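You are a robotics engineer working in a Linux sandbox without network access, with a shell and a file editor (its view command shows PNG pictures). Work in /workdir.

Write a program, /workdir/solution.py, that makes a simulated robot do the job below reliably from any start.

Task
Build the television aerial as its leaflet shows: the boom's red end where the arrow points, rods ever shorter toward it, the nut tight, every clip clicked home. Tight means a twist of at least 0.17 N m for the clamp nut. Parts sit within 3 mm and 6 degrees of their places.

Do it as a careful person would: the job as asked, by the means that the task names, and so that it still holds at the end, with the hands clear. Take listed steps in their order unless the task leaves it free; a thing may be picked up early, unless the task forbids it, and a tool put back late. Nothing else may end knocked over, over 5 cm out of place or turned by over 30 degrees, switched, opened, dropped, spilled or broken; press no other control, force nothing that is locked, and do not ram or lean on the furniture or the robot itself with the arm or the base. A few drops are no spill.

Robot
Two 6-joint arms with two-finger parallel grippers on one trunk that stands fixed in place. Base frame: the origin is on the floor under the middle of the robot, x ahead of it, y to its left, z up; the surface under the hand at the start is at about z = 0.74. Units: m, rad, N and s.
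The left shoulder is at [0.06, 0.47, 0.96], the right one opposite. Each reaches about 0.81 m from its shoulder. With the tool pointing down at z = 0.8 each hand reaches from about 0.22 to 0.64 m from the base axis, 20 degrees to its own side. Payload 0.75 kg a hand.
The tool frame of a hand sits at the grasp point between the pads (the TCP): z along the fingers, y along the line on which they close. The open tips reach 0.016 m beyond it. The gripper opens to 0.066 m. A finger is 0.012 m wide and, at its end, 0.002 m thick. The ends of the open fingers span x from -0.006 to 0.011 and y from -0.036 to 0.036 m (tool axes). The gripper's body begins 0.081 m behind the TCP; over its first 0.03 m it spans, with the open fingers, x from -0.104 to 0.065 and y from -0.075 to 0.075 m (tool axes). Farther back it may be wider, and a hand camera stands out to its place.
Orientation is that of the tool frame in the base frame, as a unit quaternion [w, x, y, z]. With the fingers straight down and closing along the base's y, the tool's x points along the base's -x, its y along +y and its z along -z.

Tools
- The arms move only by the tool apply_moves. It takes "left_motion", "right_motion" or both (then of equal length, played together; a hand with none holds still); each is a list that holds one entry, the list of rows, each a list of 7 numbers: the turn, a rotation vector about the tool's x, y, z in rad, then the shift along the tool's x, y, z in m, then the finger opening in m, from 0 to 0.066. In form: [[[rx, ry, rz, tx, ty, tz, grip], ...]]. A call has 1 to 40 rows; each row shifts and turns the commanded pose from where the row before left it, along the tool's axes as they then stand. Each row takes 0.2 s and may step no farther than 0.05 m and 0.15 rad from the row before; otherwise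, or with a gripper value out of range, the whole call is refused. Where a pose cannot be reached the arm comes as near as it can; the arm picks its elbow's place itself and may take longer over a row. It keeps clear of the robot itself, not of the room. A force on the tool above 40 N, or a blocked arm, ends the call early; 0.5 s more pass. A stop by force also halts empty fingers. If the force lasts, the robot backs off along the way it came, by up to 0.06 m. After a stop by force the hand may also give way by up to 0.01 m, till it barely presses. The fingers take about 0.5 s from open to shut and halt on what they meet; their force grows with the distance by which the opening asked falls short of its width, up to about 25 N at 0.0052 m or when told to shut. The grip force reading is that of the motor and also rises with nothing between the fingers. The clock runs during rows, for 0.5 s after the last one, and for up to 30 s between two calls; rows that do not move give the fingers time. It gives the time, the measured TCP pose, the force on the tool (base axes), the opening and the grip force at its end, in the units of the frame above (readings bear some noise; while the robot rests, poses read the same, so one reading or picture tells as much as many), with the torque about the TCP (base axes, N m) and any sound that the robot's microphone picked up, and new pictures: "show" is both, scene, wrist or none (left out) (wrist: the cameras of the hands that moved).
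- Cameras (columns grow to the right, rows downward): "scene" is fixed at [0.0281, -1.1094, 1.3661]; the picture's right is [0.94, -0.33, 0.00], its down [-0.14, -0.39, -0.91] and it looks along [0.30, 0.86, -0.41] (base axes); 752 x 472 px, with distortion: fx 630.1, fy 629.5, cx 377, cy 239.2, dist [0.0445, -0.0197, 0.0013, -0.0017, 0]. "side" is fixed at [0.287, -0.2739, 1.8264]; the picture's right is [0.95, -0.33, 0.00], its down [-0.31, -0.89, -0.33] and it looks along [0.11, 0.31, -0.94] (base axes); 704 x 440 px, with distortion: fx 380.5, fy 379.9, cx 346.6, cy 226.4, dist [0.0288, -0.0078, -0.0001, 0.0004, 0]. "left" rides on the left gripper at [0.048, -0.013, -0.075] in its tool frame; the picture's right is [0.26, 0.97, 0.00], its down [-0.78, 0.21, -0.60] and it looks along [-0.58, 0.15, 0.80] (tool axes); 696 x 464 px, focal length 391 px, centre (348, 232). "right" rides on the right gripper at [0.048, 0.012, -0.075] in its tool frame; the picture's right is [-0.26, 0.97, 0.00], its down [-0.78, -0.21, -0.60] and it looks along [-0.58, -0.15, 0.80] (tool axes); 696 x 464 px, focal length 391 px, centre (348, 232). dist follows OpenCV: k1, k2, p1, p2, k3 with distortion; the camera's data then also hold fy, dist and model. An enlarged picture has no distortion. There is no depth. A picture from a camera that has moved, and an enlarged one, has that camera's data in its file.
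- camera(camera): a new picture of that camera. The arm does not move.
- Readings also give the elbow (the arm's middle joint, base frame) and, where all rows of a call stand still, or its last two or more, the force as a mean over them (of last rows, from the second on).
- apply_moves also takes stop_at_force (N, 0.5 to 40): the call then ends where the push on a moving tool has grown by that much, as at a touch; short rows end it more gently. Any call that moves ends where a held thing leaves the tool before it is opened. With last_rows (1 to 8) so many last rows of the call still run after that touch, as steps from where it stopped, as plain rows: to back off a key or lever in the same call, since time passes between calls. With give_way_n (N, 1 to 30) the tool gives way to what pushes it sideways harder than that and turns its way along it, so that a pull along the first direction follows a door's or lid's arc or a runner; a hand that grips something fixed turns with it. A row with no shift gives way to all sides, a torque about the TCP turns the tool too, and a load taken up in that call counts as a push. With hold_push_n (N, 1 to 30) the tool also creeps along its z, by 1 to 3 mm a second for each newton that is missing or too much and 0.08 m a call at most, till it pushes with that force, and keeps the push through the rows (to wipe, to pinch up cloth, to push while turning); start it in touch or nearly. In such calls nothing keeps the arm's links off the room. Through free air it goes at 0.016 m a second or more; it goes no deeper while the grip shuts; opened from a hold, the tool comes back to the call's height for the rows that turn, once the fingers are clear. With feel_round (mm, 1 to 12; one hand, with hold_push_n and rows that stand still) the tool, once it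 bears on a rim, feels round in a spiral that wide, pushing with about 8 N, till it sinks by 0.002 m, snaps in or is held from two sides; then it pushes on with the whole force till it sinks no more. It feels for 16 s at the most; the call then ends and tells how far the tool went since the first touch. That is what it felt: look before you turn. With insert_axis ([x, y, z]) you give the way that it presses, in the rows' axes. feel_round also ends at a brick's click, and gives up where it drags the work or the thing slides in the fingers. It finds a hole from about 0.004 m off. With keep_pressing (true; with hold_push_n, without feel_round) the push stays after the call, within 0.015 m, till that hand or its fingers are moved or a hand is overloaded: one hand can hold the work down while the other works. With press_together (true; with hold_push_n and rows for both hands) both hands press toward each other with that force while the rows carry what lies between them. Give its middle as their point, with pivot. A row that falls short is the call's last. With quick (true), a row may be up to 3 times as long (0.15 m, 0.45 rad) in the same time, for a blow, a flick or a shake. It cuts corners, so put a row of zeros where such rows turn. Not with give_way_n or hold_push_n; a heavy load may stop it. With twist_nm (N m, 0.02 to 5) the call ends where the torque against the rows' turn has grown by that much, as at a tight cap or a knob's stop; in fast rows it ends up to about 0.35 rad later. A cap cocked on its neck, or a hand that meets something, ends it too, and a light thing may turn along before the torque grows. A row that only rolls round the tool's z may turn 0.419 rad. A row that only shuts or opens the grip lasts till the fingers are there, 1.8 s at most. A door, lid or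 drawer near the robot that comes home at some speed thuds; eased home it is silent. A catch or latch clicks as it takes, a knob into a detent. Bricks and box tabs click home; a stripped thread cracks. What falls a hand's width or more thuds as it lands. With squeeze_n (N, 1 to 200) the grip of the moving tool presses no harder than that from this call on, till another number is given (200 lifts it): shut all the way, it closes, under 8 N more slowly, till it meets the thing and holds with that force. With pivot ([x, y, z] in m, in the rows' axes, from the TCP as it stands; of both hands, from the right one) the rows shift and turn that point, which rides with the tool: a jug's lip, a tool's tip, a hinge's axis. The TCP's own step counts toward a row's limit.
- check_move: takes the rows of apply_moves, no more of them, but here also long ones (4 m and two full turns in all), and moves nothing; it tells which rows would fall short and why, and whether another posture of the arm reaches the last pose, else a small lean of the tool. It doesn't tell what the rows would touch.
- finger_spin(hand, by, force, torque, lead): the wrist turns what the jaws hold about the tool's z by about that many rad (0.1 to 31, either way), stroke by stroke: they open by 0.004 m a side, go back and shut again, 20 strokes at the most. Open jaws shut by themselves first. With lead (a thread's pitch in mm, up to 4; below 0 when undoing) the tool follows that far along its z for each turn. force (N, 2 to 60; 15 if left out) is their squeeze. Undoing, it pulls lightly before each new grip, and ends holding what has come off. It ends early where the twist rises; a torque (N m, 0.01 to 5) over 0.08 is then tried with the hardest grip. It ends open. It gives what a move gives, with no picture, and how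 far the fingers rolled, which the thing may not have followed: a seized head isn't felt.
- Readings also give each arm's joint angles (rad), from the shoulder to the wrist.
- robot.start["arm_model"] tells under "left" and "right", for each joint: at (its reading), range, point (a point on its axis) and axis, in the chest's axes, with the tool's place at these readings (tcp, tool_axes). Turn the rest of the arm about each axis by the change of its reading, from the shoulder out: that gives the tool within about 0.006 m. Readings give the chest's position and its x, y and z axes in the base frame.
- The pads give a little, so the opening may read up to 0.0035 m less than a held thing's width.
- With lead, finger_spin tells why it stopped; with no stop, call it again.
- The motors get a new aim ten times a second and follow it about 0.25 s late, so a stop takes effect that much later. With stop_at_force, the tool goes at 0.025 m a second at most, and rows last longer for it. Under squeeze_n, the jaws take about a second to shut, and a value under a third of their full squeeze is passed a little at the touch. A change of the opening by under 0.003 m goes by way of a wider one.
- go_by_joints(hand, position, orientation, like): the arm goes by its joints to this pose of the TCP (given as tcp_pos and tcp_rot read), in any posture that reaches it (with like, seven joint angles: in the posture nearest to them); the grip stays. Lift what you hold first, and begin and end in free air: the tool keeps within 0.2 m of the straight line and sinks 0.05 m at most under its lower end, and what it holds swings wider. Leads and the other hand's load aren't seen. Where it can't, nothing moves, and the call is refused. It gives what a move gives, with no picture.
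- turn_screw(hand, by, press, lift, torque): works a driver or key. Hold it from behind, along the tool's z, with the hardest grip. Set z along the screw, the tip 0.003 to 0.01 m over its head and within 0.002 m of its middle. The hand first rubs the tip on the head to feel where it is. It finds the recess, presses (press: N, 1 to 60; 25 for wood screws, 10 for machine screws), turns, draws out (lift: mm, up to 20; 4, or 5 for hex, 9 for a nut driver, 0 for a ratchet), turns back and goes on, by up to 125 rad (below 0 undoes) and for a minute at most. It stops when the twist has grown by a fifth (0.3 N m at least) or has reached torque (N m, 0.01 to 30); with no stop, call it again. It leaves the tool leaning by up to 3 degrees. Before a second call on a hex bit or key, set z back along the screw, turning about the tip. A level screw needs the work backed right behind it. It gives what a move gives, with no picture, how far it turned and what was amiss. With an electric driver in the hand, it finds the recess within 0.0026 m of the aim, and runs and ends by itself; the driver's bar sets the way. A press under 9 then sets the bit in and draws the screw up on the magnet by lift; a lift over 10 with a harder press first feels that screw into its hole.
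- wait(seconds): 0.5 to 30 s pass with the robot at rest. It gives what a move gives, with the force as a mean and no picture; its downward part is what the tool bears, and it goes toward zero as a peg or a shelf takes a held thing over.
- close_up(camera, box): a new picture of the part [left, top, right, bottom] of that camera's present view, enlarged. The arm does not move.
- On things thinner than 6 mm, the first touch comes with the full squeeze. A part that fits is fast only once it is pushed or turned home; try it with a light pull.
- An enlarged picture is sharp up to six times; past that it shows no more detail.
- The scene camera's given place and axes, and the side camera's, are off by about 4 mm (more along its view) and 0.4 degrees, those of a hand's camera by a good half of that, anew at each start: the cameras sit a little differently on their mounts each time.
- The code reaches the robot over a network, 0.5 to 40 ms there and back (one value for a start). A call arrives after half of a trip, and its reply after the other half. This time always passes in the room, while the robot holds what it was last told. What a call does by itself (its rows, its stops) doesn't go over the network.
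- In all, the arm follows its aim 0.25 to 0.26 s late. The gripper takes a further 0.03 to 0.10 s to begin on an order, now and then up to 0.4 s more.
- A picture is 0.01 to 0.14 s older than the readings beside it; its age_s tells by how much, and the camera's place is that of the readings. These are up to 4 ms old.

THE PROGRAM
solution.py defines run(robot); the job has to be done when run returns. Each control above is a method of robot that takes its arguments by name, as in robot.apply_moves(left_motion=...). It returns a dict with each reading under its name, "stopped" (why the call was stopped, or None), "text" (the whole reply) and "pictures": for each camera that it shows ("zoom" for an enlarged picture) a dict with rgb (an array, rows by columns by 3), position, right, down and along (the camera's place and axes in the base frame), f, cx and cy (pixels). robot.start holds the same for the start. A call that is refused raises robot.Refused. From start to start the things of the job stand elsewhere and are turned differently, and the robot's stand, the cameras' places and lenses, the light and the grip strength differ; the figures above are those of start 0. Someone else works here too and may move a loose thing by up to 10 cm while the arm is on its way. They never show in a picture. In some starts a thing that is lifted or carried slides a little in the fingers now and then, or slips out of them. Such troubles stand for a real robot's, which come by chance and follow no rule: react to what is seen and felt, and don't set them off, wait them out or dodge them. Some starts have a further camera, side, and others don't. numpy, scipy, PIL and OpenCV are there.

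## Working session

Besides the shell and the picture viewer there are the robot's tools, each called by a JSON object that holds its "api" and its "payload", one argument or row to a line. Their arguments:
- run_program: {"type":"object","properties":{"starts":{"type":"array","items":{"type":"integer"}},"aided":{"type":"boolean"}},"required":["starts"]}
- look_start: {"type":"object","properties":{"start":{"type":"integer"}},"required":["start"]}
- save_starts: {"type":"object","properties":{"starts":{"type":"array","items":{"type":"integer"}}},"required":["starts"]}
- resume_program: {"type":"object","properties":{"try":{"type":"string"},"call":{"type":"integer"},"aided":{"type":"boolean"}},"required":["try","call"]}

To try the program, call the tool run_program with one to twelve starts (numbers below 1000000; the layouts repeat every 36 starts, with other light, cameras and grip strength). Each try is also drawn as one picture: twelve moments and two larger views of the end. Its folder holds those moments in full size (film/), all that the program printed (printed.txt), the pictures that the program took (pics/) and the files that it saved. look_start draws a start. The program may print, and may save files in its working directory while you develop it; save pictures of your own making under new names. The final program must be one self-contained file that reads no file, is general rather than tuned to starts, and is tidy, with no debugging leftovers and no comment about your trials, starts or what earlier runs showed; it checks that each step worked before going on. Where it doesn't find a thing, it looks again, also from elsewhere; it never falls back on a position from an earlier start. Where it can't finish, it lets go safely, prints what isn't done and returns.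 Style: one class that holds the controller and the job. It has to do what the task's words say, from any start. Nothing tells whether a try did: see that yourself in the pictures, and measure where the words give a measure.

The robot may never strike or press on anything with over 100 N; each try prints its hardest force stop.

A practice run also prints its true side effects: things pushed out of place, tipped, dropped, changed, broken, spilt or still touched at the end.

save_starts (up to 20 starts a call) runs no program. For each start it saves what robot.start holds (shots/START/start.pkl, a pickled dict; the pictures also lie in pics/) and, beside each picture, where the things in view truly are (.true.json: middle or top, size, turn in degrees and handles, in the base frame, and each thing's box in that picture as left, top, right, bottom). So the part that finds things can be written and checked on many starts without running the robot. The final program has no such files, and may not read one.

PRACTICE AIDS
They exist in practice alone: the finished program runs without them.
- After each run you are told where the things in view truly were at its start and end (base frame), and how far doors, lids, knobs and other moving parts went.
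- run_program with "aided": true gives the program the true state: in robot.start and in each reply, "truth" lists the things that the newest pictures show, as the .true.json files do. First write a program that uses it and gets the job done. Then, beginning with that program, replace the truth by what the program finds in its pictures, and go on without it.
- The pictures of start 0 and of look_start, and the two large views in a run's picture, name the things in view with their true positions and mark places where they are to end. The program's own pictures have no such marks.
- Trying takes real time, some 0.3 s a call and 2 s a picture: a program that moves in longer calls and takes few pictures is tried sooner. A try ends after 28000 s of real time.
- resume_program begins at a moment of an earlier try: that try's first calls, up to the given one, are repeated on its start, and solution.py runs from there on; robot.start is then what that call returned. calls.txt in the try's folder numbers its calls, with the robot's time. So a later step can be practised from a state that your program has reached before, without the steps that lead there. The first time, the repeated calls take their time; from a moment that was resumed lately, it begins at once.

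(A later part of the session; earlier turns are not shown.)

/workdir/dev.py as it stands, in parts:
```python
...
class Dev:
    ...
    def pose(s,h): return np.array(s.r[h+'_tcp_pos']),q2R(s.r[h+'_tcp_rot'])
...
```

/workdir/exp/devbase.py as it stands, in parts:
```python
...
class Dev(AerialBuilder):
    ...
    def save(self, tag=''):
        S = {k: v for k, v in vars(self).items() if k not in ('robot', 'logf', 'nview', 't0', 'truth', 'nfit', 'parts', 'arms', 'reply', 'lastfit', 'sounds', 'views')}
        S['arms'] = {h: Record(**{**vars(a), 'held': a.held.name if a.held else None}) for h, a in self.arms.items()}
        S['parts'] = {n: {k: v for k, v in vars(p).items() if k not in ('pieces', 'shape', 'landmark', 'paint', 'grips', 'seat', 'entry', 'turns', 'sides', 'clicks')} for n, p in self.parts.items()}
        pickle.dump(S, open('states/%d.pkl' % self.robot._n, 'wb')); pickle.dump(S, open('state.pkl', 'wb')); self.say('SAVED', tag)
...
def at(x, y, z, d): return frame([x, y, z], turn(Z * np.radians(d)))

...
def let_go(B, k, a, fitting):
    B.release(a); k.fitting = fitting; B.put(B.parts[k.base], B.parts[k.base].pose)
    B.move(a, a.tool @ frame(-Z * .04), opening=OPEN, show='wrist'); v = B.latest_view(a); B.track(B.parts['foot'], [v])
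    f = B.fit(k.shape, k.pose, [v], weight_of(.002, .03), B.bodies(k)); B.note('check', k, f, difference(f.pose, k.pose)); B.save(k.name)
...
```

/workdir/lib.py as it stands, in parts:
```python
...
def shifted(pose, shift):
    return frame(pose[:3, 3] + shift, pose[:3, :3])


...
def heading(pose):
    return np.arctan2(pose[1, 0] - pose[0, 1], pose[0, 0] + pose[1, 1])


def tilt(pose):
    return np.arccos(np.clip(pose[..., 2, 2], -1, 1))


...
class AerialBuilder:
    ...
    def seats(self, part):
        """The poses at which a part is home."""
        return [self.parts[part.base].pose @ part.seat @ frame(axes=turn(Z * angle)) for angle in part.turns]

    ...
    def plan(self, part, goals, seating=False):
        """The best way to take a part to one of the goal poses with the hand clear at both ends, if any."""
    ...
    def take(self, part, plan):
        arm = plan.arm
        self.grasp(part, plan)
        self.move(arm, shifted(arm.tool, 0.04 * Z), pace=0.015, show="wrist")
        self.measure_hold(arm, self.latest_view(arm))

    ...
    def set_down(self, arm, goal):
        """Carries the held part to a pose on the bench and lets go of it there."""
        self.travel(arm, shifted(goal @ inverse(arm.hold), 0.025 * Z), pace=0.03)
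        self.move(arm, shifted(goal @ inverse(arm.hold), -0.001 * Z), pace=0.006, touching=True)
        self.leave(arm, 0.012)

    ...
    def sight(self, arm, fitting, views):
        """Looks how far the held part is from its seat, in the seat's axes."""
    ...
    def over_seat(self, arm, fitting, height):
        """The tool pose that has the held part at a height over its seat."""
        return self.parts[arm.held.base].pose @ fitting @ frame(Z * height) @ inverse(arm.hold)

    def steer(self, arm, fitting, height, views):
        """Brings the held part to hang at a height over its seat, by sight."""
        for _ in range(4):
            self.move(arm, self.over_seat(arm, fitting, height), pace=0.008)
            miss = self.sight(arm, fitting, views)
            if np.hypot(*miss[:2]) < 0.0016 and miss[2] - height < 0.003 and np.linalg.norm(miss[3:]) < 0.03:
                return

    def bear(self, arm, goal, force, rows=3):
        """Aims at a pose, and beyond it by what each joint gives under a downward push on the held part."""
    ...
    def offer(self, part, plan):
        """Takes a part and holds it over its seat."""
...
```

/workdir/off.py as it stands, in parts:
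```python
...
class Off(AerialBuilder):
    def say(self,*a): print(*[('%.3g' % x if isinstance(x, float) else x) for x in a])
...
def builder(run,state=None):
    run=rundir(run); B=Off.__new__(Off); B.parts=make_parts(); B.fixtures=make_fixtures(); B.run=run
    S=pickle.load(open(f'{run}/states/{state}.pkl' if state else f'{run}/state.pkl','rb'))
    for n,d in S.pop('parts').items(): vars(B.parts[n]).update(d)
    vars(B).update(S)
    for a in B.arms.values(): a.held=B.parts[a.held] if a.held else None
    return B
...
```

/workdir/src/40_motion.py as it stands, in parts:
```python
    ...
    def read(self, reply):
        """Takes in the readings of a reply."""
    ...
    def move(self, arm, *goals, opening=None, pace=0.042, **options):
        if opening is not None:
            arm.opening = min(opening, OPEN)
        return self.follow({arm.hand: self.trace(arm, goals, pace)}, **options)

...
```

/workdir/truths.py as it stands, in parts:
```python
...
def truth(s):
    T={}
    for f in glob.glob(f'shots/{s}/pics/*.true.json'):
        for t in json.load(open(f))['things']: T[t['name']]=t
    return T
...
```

```bash
cd /workdir && cat off.py mont.py truths.py tfind.py build.py ed.py; ls shots; ls shots/1 shots/1/pics; ls runs
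```

```text
"""offline helper: load dev views, states and fits.  python3 off.py RUN f1 f2 ... draws fits (vN = plain view) to tmp/m.png"""
import pickle, numpy as np, cv2, sys, glob, time, os
import lib; from lib import *
from mont import mont
np.set_printoptions(precision=2, suppress=True, linewidth=200)
class Off(AerialBuilder):
    def say(self,*a): print(*[('%.3g' % x if isinstance(x, float) else x) for x in a])
    def note(self,what,part,found,step): print(what,part.name,found.met.round(),found.shown.round(),step*1e3)
def rundir(run): return run if os.path.isdir(str(run)) else sorted(glob.glob(f'/workdir/runs/{run}*'))[0]
def builder(run,state=None):
    run=rundir(run); B=Off.__new__(Off); B.parts=make_parts(); B.fixtures=make_fixtures(); B.run=run
    S=pickle.load(open(f'{run}/states/{state}.pkl' if state else f'{run}/state.pkl','rb'))
    for n,d in S.pop('parts').items(): vars(B.parts[n]).update(d)
    vars(B).update(S)
    for a in B.arms.values(): a.held=B.parts[a.held] if a.held else None
    return B
def load(B,n):
    d=pickle.load(open(f'{B.run}/views/{n:03d}.pkl','rb')); arm=B.arms[d['hand']]
    arm.joints,arm.width=d['joints'],d['width']
    rgb=cv2.imread(f'{B.run}/views/{n:03d}.png')[...,::-1].copy()
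    v=B.view_of(arm,dict(rgb=rgb,f=d['f'],cx=d['centre'][0]+.5,cy=d['centre'][1]+.5)); v.n=n
    return v
def draw(B,v,bodies,occ=(),g=.8,scale=1,im=None,col=(0,255,0)):
    if im is None:
        im=(255*(v.rgb[...,::-1]/255.)**g).astype(np.uint8).copy()
        if scale!=1: im=cv2.resize(im,None,fx=scale,fy=scale,interpolation=cv2.INTER_CUBIC)
    for sh,po in bodies:
        o=B.outline(sh,po,v,5/scale); o=pick(o,~B.hidden(v,o.world,list(bodies)+list(occ)+v.blockers))
        for p,r in zip((o.pixels+.5)*scale-.5,o.rim): cv2.circle(im,tuple(int(x) for x in np.round(p*16)),10,col if r else (255,255,0),-1,cv2.LINE_AA,4)
    return im
def getfit(B,k):
    what,name,poses,last,found=pickle.load(open(f'{B.run}/fits/{k}.pkl','rb'))
    for n,(p,f) in poses.items(): B.parts[n].pose,B.parts[n].fitting=p,f
    part=B.parts[name]; return what,part,last,found
def showfit(B,k,scale=1,crop=False):
    what,part,last,found=getfit(B,k); v=load(B,last[1][-1])
    if part.pose is None: part.pose=found.pose
    im=draw(B,v,[(B.whole_shape(part),found.seen[-1])],B.bodies(*B.family(part)),scale=scale)
    if crop:
        c=(B.project(v,apply(v.tool,[0.003,0,.015]) if what=='hold' or len(B.family(part))>1 else apply(found.seen[-1],part.shape.centre))*scale).astype(int)
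        im=cv2.getRectSubPix(im,(696,464),(float(c[0]),float(c[1])))
    cv2.putText(im,f'f{k} {what} {part.name} v{v.n} {found.met[-1]:.0f}/{found.shown[-1]:.0f}',(4,16),0,.55,(0,255,255),2); return im
if __name__=='__main__':
    B=builder(sys.argv[1]); ims=[]
    for a in sys.argv[2:]:
        ims.append(f'{B.run}/views/{int(a[1:]):03d}.png' if a[0]=='v' else showfit(B,int(a[1:]),3,True) if a[0]=='z' else showfit(B,int(a.lstrip('f'))))
    mont(ims,'tmp/m.png',2 if len(ims)<5 else 3,696 if len(ims)<5 else 600)
import sys, cv2, numpy as np
def mont(files, out, cols=3, w=640):
    ims=[]
    for f in files:
        im=cv2.imread(f) if isinstance(f,str) else f
        if im is None: continue
        h=int(im.shape[0]*w/im.shape[1]); im=cv2.resize(im,(w,h),interpolation=cv2.INTER_AREA if w<im.shape[1] else cv2.INTER_CUBIC)
        if isinstance(f,str): cv2.putText(im,'/'.join(f.split('/')[-3:]).replace('/pics',''),(4,14),0,0.45,(0,255,255),1)
        ims.append(im)
    H=max(i.shape[0] for i in ims)
    rows=(len(ims)+cols-1)//cols
    M=np.zeros((rows*H,cols*w,3),np.uint8)
    for k,i in enumerate(ims):
        M[k//cols*H:k//cols*H+i.shape[0],k%cols*w:k%cols*w+w]=i
    cv2.imwrite(out,M)
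if __name__=='__main__':
    mont(sys.argv[4:],sys.argv[1],int(sys.argv[2]),int(sys.argv[3]))
import pickle, json, glob, numpy as np
def truth(s):
    T={}
    for f in glob.glob(f'shots/{s}/pics/*.true.json'):
        for t in json.load(open(f))['things']: T[t['name']]=t
    return T
if __name__=='__main__':
  for s in range(20):
    st=pickle.load(open(f'shots/{s}/start.pkl','rb'))
    T=truth(s)
    print(s, list(st['pictures']), st['chest position'], np.round(st['arm_model']['left']['point'][1],3),np.round(st['arm_model']['right']['point'][1],3), 'foot',T['aerial foot']['centre'],T['aerial foot']['yaw'],T['aerial foot']['foot_top_z'],'boom',T['aerial boom']['centre'],T['aerial boom']['yaw'],T['aerial boom']['tilt'], len(T))
  names=set()
  for s in range(20): names|=set(truth(s))
  for n in sorted(names):
    L=[truth(s).get(n) for s in range(20)]; L=[l for l in L if l]
    C=np.array([l['centre'] for l in L])
    d=np.minimum(np.hypot(C[:,0]-.06,C[:,1]-.47),np.hypot(C[:,0]-.06,C[:,1]+.47))
    print(n,len(L),C.min(0),C.max(0),'reach',d.min().round(2),d.max().round(2),set(tuple(l['size']) for l in L),set(l['tilt'] for l in L))
from off import *
from truths import truth
NAMES={'foot':'aerial foot','boom':'aerial boom','knob':'gain knob','nut':'clamp nut','dipole':'folded dipole','balun':'balun board','cover':'dipole cover','bracket':'reflector bracket'}
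ORDER=['foot','boom','dipole','bracket','balun','nut','cover','knob','low reflector','high reflector','washer']+[c+' director' for c in 'red orange yellow green blue purple brown grey'.split()]
def mid(p): return apply(p.pose,p.shape.centre)
def test(s,only=None,verbose=False):
    B=builder(f'runs/018_start{s}'); V=[load(B,n) for n in range(16)]; T=truth(s); B.note=lambda *a:None; out=[]; off=np.zeros(3); t0=time.time()
    fl=(0,.008,.016); plans=B.plan_views(V,fl)
    for n in ORDER:
        p=B.parts[n]; t=time.time(); near=np.mean([q[:3,3] for _,q in B.bodies()] or [Z],0); B.find(p,V,plans,fl,near,.55 if n in('nut','cover','knob','washer','low reflector','high reflector') else 9); sp,gs,rs=B.found; tr=T.get(NAMES.get(n,n))
        rs=sorted(rs,key=lambda f:-f.merit); b=rs[0] if rs else None
        if n=='foot': B.table=p.pose[2,3]; off=mid(p)-tr['centre']
        err=np.linalg.norm(mid(p)-off-tr['centre'])*1e3 if tr and p.pose is not None else -1
        rank=np.argmin(np.linalg.norm(sp[:,:2]-apply(p.pose,p.landmark.point)[:2],axis=1)) if p.pose is not None else -1
        dt=np.degrees(tilt(p.pose))-tr['tilt'] if tr and p.pose is not None else 0
        other=max([f.score for f in rs if np.linalg.norm(f.pose[:3,3]-b.pose[:3,3])>.03],default=0)
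        bad=p.pose is None or err>3.5 or abs(dt)>5 or b.score<.38 or other>.8*b.score or rank>=p.landmark.tries*.6
        if bad or verbose: out.append(f"  {n}: err {err:.1f} tilt {tr['tilt'] if tr else '?'}{dt:+.0f} score {b.score if b else 0:.2f} other {other:.2f} rank {rank} truerank {np.argmin(np.linalg.norm(sp[:,:2]-(tr['centre']+off)[:2],axis=1)) if tr else '?'} t {time.time()-t:.1f}")
    print(s,'off',off*1e3,'t %.0f'%(time.time()-t0)); print('\n'.join(out),flush=True)
    pic=np.uint8(np.clip(plans[0].picture,0,255))[...,::-1].copy(); pic=cv2.resize(pic,None,fx=2,fy=2)
    for sh,po in B.bodies():
        for c in (apply(po,sh.skin)[::3,:2]-BENCH[0,0,:2])/CELL*2: cv2.circle(pic,(int(c[1]+1),int(c[0]+1)),0,(255,0,255))
    cv2.imwrite(f'tmp/plan{s}.png',pic[::-1,::-1]); pickle.dump((B.table,{n:p.pose for n,p in B.parts.items()}),open(f'tmp/found{s}.pkl','wb'))
    return B,V
if __name__=='__main__':
    for s in sys.argv[1:]:
        if s!='v': test(int(s),verbose='v' in sys.argv)
"""build.py [exp/foo.py]: concatenates src/ into lib.py; solution.py = lib + final run() or a dev experiment"""
import glob,sys
lib=''.join(open(f).read() for f in sorted(glob.glob('/workdir/src/*.py')))
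open('/workdir/lib.py','w').write(lib)
if len(sys.argv)>1:
    if sys.argv[1]!='lib':
        open('/workdir/solution.py','w').write(lib+'\n\n'+open('/workdir/exp/devbase.py').read()+'\n\n'+open(sys.argv[1]).read())
else:
    lib=''.join(l for l in lib.splitlines(True) if '#DEV' not in l)
    open('/workdir/solution.py','w').write(lib+'\n\ndef run(robot):\n    AerialBuilder(robot).build()\n')
def sub(f,a,b,n=1):
    f='/workdir/src/'+f if '/' not in f else f
    import glob; f=glob.glob(f+'*')[0] if not f.endswith('.py') else f
    s=open(f).read(); assert s.count(a)>=1,(f,a); open(f,'w').write(s.replace(a,b) if n==0 else s.replace(a,b,n))
def between(f,a,b,new):
    import glob; f=glob.glob('/workdir/src/'+f+'*')[0]; s=open(f).read(); i=s.index(a); j=s.index(b,i) if b else len(s)
    open(f,'w').write(s[:i]+new+s[j:])
0
1
10
11
12
13
14
15
16
17
18
19
2
3
4
5
6
7
8
9
shots/1:
pics
start.pkl

shots/1/pics:
000_left.json
000_left.png
000_left.true.json
000_right.json
000_right.png
000_right.true.json
000_scene.json
000_scene.png
000_scene.true.json
000_side.json
000_side.png
000_side.true.json
001_start0
003_start0
004_start0
005_start0
006_start0
007_start1
007_start2
007_start3
008_start1
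009_start1
009_start2
010_start2
011_start0
012_start3
012_start4
013_start0
014_start0
015_start0
016_start0
017_start0
018_start1
018_start10
018_start11
018_start12
018_start13
018_start14
018_start15
018_start3
018_start5
018_start6
018_start7
018_start8
019_start0
020_start0
021_start0
022_start0
023_start0
024_start0
025_start0
026_start0
027_start0
028_start0
029_start0
030_start0
```

View /workdir/start0/pics/000_side.png

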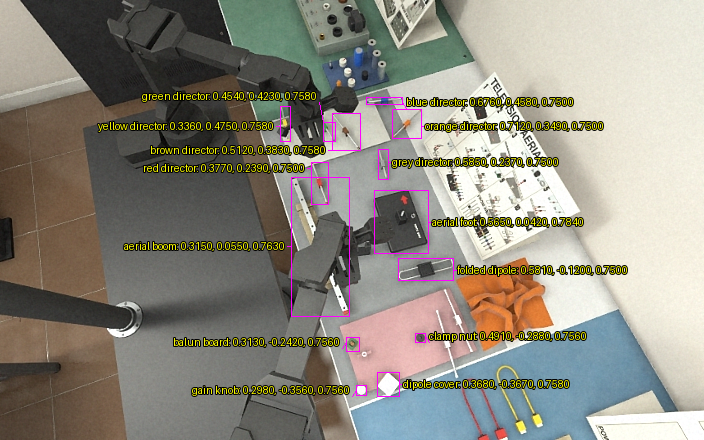

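```bash
cd /workdir && cat > exp/e9.py <<'EOF'
def run(robot):
    B=Dev(robot,'/workdir/runs/030_start0/states/39.pkl'); P=B.parts; a=B.arms['right']; fit=B.fitting; vs=[]
    try:
        B.bear(a,B.over_seat(a,fit,0),0); let_go(B,P['balun'],a,fit)
        for n in ('cover','bracket','low reflector','high reflector'):
            k=P[n]
            p=B.plan(k,B.seats(k),True)
            if p is None: B.say('no plan',n,k.pose); break
            B.say('plan',n,p.cost,p.arm.hand,(p.goal@p.grip.tool)[:3,2]); a=p.arm
            fit,vs=B.offer(k,p); B.fitting=fit
            B.steer(a,fit,k.entry+.006,vs); B.save(n+' above'); B.heard=''
            for i in range(4):
                g=B.over_seat(a,fit,0); B.move(a,shifted(g,.0035*Z),pace=.002,touching=True); m=B.sight(a,fit,vs)
                if m[2]<k.entry-.0015: break
                B.steer(a,fit,k.entry+.006,vs)
            for h,F in ((0,0),(0,2),(0,4),(0,6),(0,8),(0,11)):
                if B.heard: break
                B.bear(a,shifted(g,h*Z),F); B.say('bear',h,F); B.sight(a,fit,vs)
            if not B.heard: return B.save()
            let_go(B,k,a,fit)
    except Exception: B.say(traceback.format_exc()); B.save()
EOF
python3 build.py exp/e9.py; export OMP_NUM_THREADS=1; python3 - <<'EOF'
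from off import *
B=builder('030',39)
for n,p in B.parts.items(): print(n, None if p.pose is None else (p.pose[:3,3]*1e3, np.degrees(heading(p.pose)).round(), np.degrees(tilt(p.pose)).round()), p.fitting is not None)
EOF
```

```text
foot (array([433.81, -78.7 , 739.56]), np.float64(88.0), np.float64(0.0)) False
knob (array([473.84, -79.82, 763.95]), np.float64(88.0), np.float64(0.0)) True
boom (array([433.09, -83.05, 801.52]), np.float64(89.0), np.float64(2.0)) True
washer (array([433.64, -78.54, 813.85]), np.float64(-92.0), np.float64(0.0)) True
nut (array([433.64, -78.54, 815.45]), np.float64(88.0), np.float64(0.0)) True
red director (array([382.41, 238.92, 737.37]), np.float64(0.0), np.float64(0.0)) False
brown director (array([518.5 , 383.83, 744.93]), np.float64(15.0), np.float64(0.0)) False
orange director (array([718.48, 350.37, 737.12]), np.float64(117.0), np.float64(0.0)) False
yellow director (array([341.02, 474.77, 746.34]), np.float64(174.0), np.float64(0.0)) False
green director (array([459.87, 423.15, 745.93]), np.float64(10.0), np.float64(0.0)) False
blue director (array([682.19, 459.2 , 737.82]), np.float64(78.0), np.float64(0.0)) False
purple director (array([383.86, 398.04, 745.99]), np.float64(1.0), np.float64(0.0)) False
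grey director (array([591.23, 236.96, 736.52]), np.float64(-8.0), np.float64(0.0)) False
dipole (array([ 429.81, -220.14,  803.12]), np.float64(89.0), np.float64(2.0)) True
balun (array([ 429.88, -220.98,  816.46]), np.float64(88.0), np.float64(1.0)) False
cover (array([ 375.14, -368.48,  747.08]), np.float64(-60.0), np.float64(0.0)) False
bracket (array([ 430.05, -330.84,  747.92]), np.float64(-1.0), np.float64(0.0)) False
low reflector (array([ 611.45, -279.13,  745.58]), np.float64(0.0), np.float64(0.0)) False
high reflector (array([ 558.59, -324.36,  746.39]), np.float64(-6.0), np.float64(0.0)) False
```

{"api": "resume_program", "payload": {
  "try": "030_start0",
  "call": 253
}}

```text
start 0: the program ran to its end; ended at 433 s after 34 calls; force stops 0; side effects: none; picture: runs/031_start0/film.png
truly, at the start (base frame, m): aerial foot middle [0.565, 0.042, 0.784], turned 86.0 degrees; aerial boom middle [0.315, 0.055, 0.763], turned -88.0 degrees; washer middle [0.335, -0.278, 0.757], turned -90.0 degrees; balun board middle [0.313, -0.242, 0.756], turned -56.0 degrees; clamp nut middle [0.491, -0.288, 0.756], turned 9.0 degrees; gain knob middle [0.298, -0.356, 0.756], turned 52.0 degrees; brown director middle [0.512, 0.383, 0.758], turned 14.0 degrees; red director middle [0.377, 0.239, 0.75], turned 0.0 degrees; orange director middle [0.712, 0.349, 0.75], turned 117.0 degrees; yellow director middle [0.336, 0.475, 0.758], turned 174.0 degrees; green director middle [0.454, 0.423, 0.758], turned 10.0 degrees; blue director middle [0.676, 0.458, 0.75], turned 78.0 degrees; purple director middle [0.378, 0.398, 0.758], turned 0.0 degrees; grey director middle [0.585, 0.237, 0.75], turned -8.0 degrees; folded dipole middle [0.581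, -0.12, 0.75], turned 85.0 degrees; dipole cover middle [0.368, -0.367, 0.758], turned -60.0 degrees
truly, at the end (base frame, m): aerial foot middle [0.427, -0.077, 0.784], turned 88.0 degrees; aerial boom middle [0.427, -0.075, 0.807], turned 88.0 degrees; balun board middle [0.423, -0.216, 0.827], turned 88.0 degrees; clamp nut middle [0.427, -0.077, 0.824], turned 22.0 degrees; gain knob middle [0.467, -0.078, 0.773], turned 159.0 degrees; brown director middle [0.512, 0.383, 0.758], turned 14.0 degrees; red director middle [0.377, 0.239, 0.75], turned 0.0 degrees; orange director middle [0.712, 0.349, 0.75], turned 117.0 degrees; yellow director middle [0.336, 0.475, 0.758], turned 174.0 degrees; green director middle [0.454, 0.423, 0.758], turned 10.0 degrees; blue director middle [0.676, 0.458, 0.75], turned 78.0 degrees; purple director middle [0.378, 0.398, 0.758], turned 0.0 degrees; grey director middle [0.585, 0.237, 0.75], turned -8.0 degrees; folded dipole middle [0.423, -0.215, 0.816], turned 88.0 degrees; dipole cover middle [0.423, -0.215, 0.83], turned -92.0 degrees; reflector bracket middle [0.42, -0.33, 0.783], turned -1.0 degrees
```

```bash
cd /workdir && cut -c1-200 runs/031_start0/log.txt | grep -v ' f[0-9]* '
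```

```text
[395.1 c1]    ROBOT ['taken']
[401.8 c6] SAVED balun
[401.8 c6] plan cover 0.147 right [-0. -0. -1.]
[409.9 c9]    settle [-0.4 -0.8  0.3  0.1 -1.2 -2.9]
[411.0 c10] gripped cover 38.2 39 24.6
[411.0 c10]    off [ 1.1 -0.4 -0.3  2.4  1.2  2.8]
[415.1 c13] sight cover [ -5.   -1.   35.   -6.9  -8.5 -10.5]
[416.4 c15] sight cover [-1.  -0.4 13.  -0.9  1.6 -4.8]
[416.4 c15] SAVED cover above
[418.1 c17] sight cover [ 0.7  0.8  6.9  3.2  4.4 -1.9]
[419.2 c19] sight cover [ 0.5  0.9 11.8  0.4  0.9 -0.8]
[421.1 c21] sight cover [ 1.2  0.2  7.  -0.1  1.2 -1.3]
[422.2 c23] sight cover [ 1.9 -0.8 12.3 -1.2 -0.3 -1. ]
[423.3 c25] sight cover [ 1.2 -0.6 12.3 -3.6 -2.1 -2.3]
[425.2 c27] sight cover [-0.1  0.5  4.3 -3.5 -0.5 -1.9]
[426.5 c28] bear 0 0
[426.5 c29] sight cover [-0.2  0.5  2.  -3.7 -2.  -1.3]
[427.8 c30]    ROBOT ['heard: snap']
[427.8 c30] bear 0 2
[427.8 c31] sight cover [-0.1  0.1  0.3  0.4  0.7 -1.3]
[432.7 c35] SAVED cover
[432.7 c35] no plan bracket [[ 1.   0.  -0.   0.4]
 [-0.   1.  -0.  -0.3]
 [ 0.   0.   1.   0.7]
 [ 0.   0.   0.   1. ]]
```

```bash
cd /workdir && python3 - <<'EOF'
from truths import truth
for s in range(20):
    T=truth(s); f=T['aerial foot']; b=T['aerial boom']
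    print(s,len(T),'foot',f['centre'][:2],f['yaw'],'boom',b['centre'],b['yaw'],'|',', '.join(f"{n.replace(' director','')} {t['tilt']:.0f}" for n,t in T.items() if t['tilt']>4))
print(truth(14)['reflector bracket']); print(sorted(set().union(*[set(truth(s)) for s in range(20)])))
EOF
```

```text
0 16 foot [0.565, 0.042] 86.0 boom [0.315, 0.055, 0.763] -88.0 | 
1 16 foot [0.458, 0.05] -158.0 boom [0.269, 0.067, 0.763] -91.0 | balun board 20, gain knob 28, blue 90
2 16 foot [0.505, 0.04] -90.0 boom [0.31, -0.094, 0.763] -95.0 | 
3 16 foot [0.487, -0.081] -86.0 boom [0.378, -0.038, 0.752] 90.0 | dipole cover 9
4 16 foot [0.538, -0.069] 177.0 boom [0.345, -0.098, 0.763] -99.0 | dipole cover 14
5 16 foot [0.519, 0.008] -85.0 boom [0.317, -0.001, 0.763] -86.0 | clamp nut 90
6 16 foot [0.543, -0.106] -22.0 boom [0.313, -0.094, 0.763] -85.0 | balun board 17, brown 13, red 90, purple 90
7 16 foot [0.562, 0.075] 44.0 boom [0.318, 0.108, 0.763] -91.0 | yellow 15, grey 115, dipole cover 11
8 16 foot [0.573, -0.188] 52.0 boom [0.271, -0.075, 0.747] -91.0 | clamp nut 28, gain knob 33, yellow 20, dipole cover 11
9 16 foot [0.543, 0.026] 165.0 boom [0.316, 0.013, 0.763] -94.0 | dipole cover 13
10 16 foot [0.545, -0.074] 3.0 boom [0.361, -0.08, 0.757] -86.0 | blue 90, dipole cover 12
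11 16 foot [0.603, -0.095] -86.0 boom [0.279, -0.014, 0.747] 92.0 | aerial boom 90, green 15
12 16 foot [0.58, -0.104] -40.0 boom [0.38, 0.006, 0.747] -92.0 | clamp nut 90
13 16 foot [0.546, 0.005] 136.0 boom [0.33, -0.043, 0.763] -90.0 | balun board 32
14 16 foot [0.57, 0.129] 3.0 boom [0.392, 0.093, 0.747] -99.0 | aerial boom 90
15 16 foot [0.546, -0.011] -69.0 boom [0.368, -0.024, 0.751] 88.0 | 
16 16 foot [0.487, -0.053] 14.0 boom [0.329, -0.045, 0.763] -92.0 | green 15, purple 17
17 16 foot [0.546, 0.051] 92.0 boom [0.339, 0.001, 0.763] 95.0 | 
18 16 foot [0.482, -0.253] 8.0 boom [0.315, -0.104, 0.763] -95.0 | balun board 26
19 16 foot [0.571, 0.076] 30.0 boom [0.314, -0.004, 0.763] -86.0 | red 14Traceback (most recent call last):
  File "<stdin>", line 5, in <module>
KeyError: 'reflector bracket'
```

```bash
cd /workdir && ls tmp/plan*.png && python3 mont.py tmp/m.png 2 900 tmp/plan1.png tmp/plan5.png tmp/plan7.png tmp/plan11.png tmp/plan12.png tmp/plan14.png
```

```text
tmp/plan1.png
tmp/plan10.png
tmp/plan11.png
tmp/plan12.png
tmp/plan13.png
tmp/plan14.png
tmp/plan15.png
tmp/plan3.png
tmp/plan5.png
tmp/plan6.png
tmp/plan7.png
tmp/plan8.png
```

View /workdir/tmp/m.png

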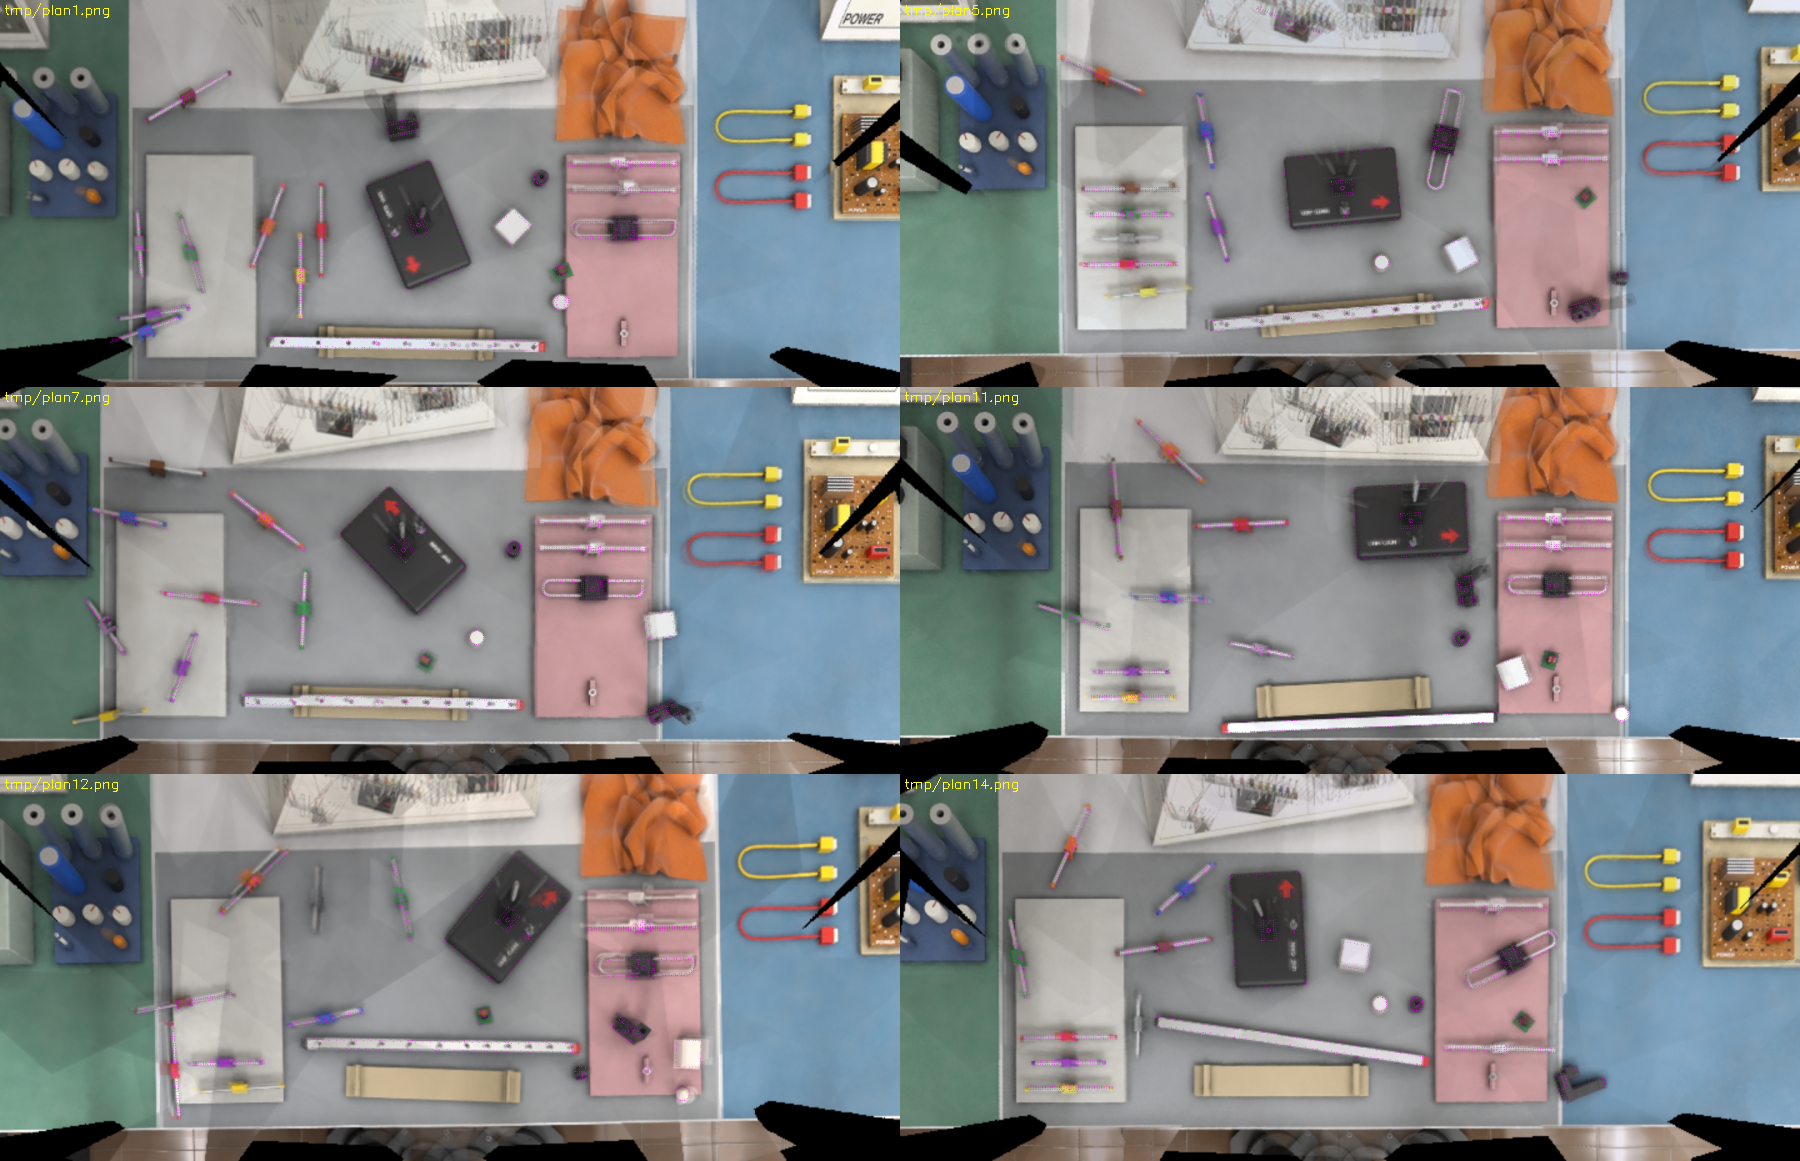

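```bash
cd /workdir && ls runs/031_start0/states && python3 - <<'EOF'
s=open('exp/e9.py').read()
s=s.replace("030_start0/states/39.pkl","031_start0/states/35.pkl").replace("B.bear(a,B.over_seat(a,fit,0),0); let_go(B,P['balun'],a,fit)","""k=P['bracket']; p=B.plan(k,[at(.42,-.38,k.pose[2,3],d) for d in (88,45,0)]); B.take(k,p); B.set_down(p.arm,p.goal)""").replace("'cover',","")
open('exp/e9.py','w').write(s)
EOF
python3 build.py exp/e9.py
```

```text
15.pkl
35.pkl
6.pkl
```

{"api": "resume_program", "payload": {
  "try": "031_start0",
  "call": 287
}}

```text
start 0: the program ran to its end; ended at 453 s after 11 calls; force stops 0; side effects: none; picture: runs/032_start0/film.png
truly, at the start (base frame, m): aerial foot middle [0.565, 0.042, 0.784], turned 86.0 degrees; aerial boom middle [0.315, 0.055, 0.763], turned -88.0 degrees; washer middle [0.335, -0.278, 0.757], turned -90.0 degrees; balun board middle [0.313, -0.242, 0.756], turned -56.0 degrees; clamp nut middle [0.491, -0.288, 0.756], turned 9.0 degrees; gain knob middle [0.298, -0.356, 0.756], turned 52.0 degrees; brown director middle [0.512, 0.383, 0.758], turned 14.0 degrees; red director middle [0.377, 0.239, 0.75], turned 0.0 degrees; orange director middle [0.712, 0.349, 0.75], turned 117.0 degrees; yellow director middle [0.336, 0.475, 0.758], turned 174.0 degrees; green director middle [0.454, 0.423, 0.758], turned 10.0 degrees; blue director middle [0.676, 0.458, 0.75], turned 78.0 degrees; purple director middle [0.378, 0.398, 0.758], turned 0.0 degrees; grey director middle [0.585, 0.237, 0.75], turned -8.0 degrees; folded dipole middle [0.581, -0.12, 0.75], turned 85.0 degrees; dipole cover middle [0.368, -0.367, 0.758], turned -60.0 degrees
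truly, at the end (base frame, m): aerial foot middle [0.427, -0.077, 0.784], turned 88.0 degrees; aerial boom middle [0.427, -0.075, 0.807], turned 88.0 degrees; clamp nut middle [0.427, -0.077, 0.824], turned 22.0 degrees; gain knob middle [0.467, -0.078, 0.773], turned 159.0 degrees; brown director middle [0.512, 0.383, 0.758], turned 14.0 degrees; red director middle [0.377, 0.239, 0.75], turned 0.0 degrees; orange director middle [0.712, 0.349, 0.75], turned 117.0 degrees; yellow director middle [0.336, 0.475, 0.758], turned 174.0 degrees; green director middle [0.454, 0.423, 0.758], turned 10.0 degrees; blue director middle [0.676, 0.458, 0.75], turned 78.0 degrees; purple director middle [0.378, 0.398, 0.758], turned 0.0 degrees; grey director middle [0.585, 0.237, 0.75], turned -8.0 degrees; folded dipole middle [0.423, -0.215, 0.816], turned 88.0 degrees; dipole cover middle [0.423, -0.215, 0.83], turned -92.0 degrees; reflector bracket middle [0.438, -0.415, 0.75], turned 41.0 degrees; reflector rod middle [0.551, -0.323, 0.758], turned 174.0 degrees
```

```bash
cd /workdir && cut -c1-200 runs/032_start0/log.txt | grep -v ' f[0-9]* '
```

```text
[440.7 c4]    settle [-0.1 -0.5 -1.1  0.4 -0.1 -0.5]
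[441.8 c5] gripped bracket 14.8 15.7 24.6
[441.8 c5]    off [-0.7 -0.1  1.2 -0.1 -1.1  2.1]
[452.8 c12] Traceback (most recent call last):
  File "solution.py", line 1396, in run
    k=P['bracket']; p=B.plan(k,[at(.42,-.38,k.pose[2,3],d) for d in (88,45,0)]); B.take(k,p); B.set_down(p.arm,p.goal)
                                                                                              ~~~~~~~~~~^^^^^^^^^^^^^^
  File "solution.py", line 1259, in set_down
    self.leave(arm, 0.012)
    ~~~~~~~~~~^^^^^^^^^^^^
  File "solution.py", line 1266, in leave
    self.track(part, [self.latest_view(arm)], 0.005)
    ~~~~~~~~~~^^^^^^^^^^^^^^^^^^^^^^^^^^^^^^^^^^^^^^
  File "solution.py", line 1209, in track
    raise RuntimeError(f"the {part.name} is not where it was")
RuntimeError: the bracket is not where it was

[452.8 c12] SAVED 
```

```bash
cd /workdir && cut -c1-200 runs/032_start0/log.txt | grep ' f[0-9]* '; cut -c1-170 runs/032_start0/readings.txt; python3 off.py 032 f1 f2 v3; python3 mont.py tmp/m2.png 4 480 runs/032_start0/film/*.png
```

```text
[437.3 c2]  f0 track bracket v [0] met [180.] of [316.] step [-0.  -0.8 -1.5 -4.5 -1.5 -4. ]
[438.7 c3]  f1 track bracket v [0, 1] met [170. 250.] of [291. 434.] step [-0.7 -0.2  0.2  1.2 -0.1  1.3]
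[443.4 c6]  f2 hold bracket v [2] met [257.] of [484.] step [ 0.7 -0.  -0.7 -0.3  0.2 -1.8]
[452.8 c12]  f3 track bracket v [3] met [34.] of [294.] step [  0.2  -0.9  -4.8 -10.5   1.7 -37.6]
c1 432.7 r [ 434.2 -217.2  913.9] F [-1.1 -0.7 -7. ] T [  9. -37.  -2.] q [32.5 22.3 87.2  4.2 73.  33.7] w 65.9 0
c2 437.3 r [ 444.9 -333.3  876.5] F [2.4 1.5 4.4] T [-17.  31.   5.] q [ 17.8  17.5 102.7   4.6  61.6 107.9] w 65.9 0
c3 438.7 r [ 443.7 -336.   830.2] F [ 2.9 -0.8  4.3] T [-2. 32. -2.] q [ 17.7  22.2 105.8   4.2  54.1 108.4] w 33.8 0
c4 440.7 r [ 443.2 -334.9  805.7] F [-2.4 -0.6 -1.8] T [ -2. -16.   2.] q [ 17.8  25.1 106.7   4.3  50.2 108.3] w 33.8 0
c5 441.8 r [ 443.3 -334.7  805.9] F [-2.4 -0.2  0. ] T [ -3. -15.   1.] q [ 17.8  25.1 106.7   4.4  50.2 108.1] w 14.8 25
c6 443.4 r [ 443.2 -335.2  844.6] F [-1.6 -0.7 -6.6] T [  6. -33.  -2.] q [ 17.7  20.5 105.2   4.5  56.3 108.2] w 14.8 25
c7 446.8 r [ 432.1 -372.6  832.5] F [2.5 1.4 3.4] T [-15.  32.   2.] q [ 13.   18.8 111.    4.5  52.4  57.3] w 14.8 25
c8 448.3 r [ 431.6 -372.   806.6] F [2.7 0.4 4.2] T [-9. 35.  4.] q [ 13.1  22.  112.1   4.4  48.   57.9] w 14.8 25
c9 449.6 r [ 430.7 -372.   805.9] F [-0.4  0.2 -3.2] T [  5. -32.   1.] q [ 13.2  22.1 112.1   4.4  48.2  58.4] w 14.8 26
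c10 450.5 r [ 430.8 -371.7  806.3] F [ 4.2  1.9 -0.9] T [-9. 29. -1.] q [ 13.1  22.  112.1   4.6  48.1  58.1] w 27.0 0
c11 451.9 r [ 431.3 -372.2  836.7] F [-2.1  0.2 -7.7] T [ 12. -26.  -1.] q [ 13.   18.2 110.9   4.6  53.1  58.2] w 27.0 0
c12 452.8 r [ 431.3 -372.4  876.8] F [-0.5 -0.7 -6.4] T [ 16. -31.  -4.] q [ 13.   13.7 108.6   4.6  59.8  58.2] w 65.9 0
```

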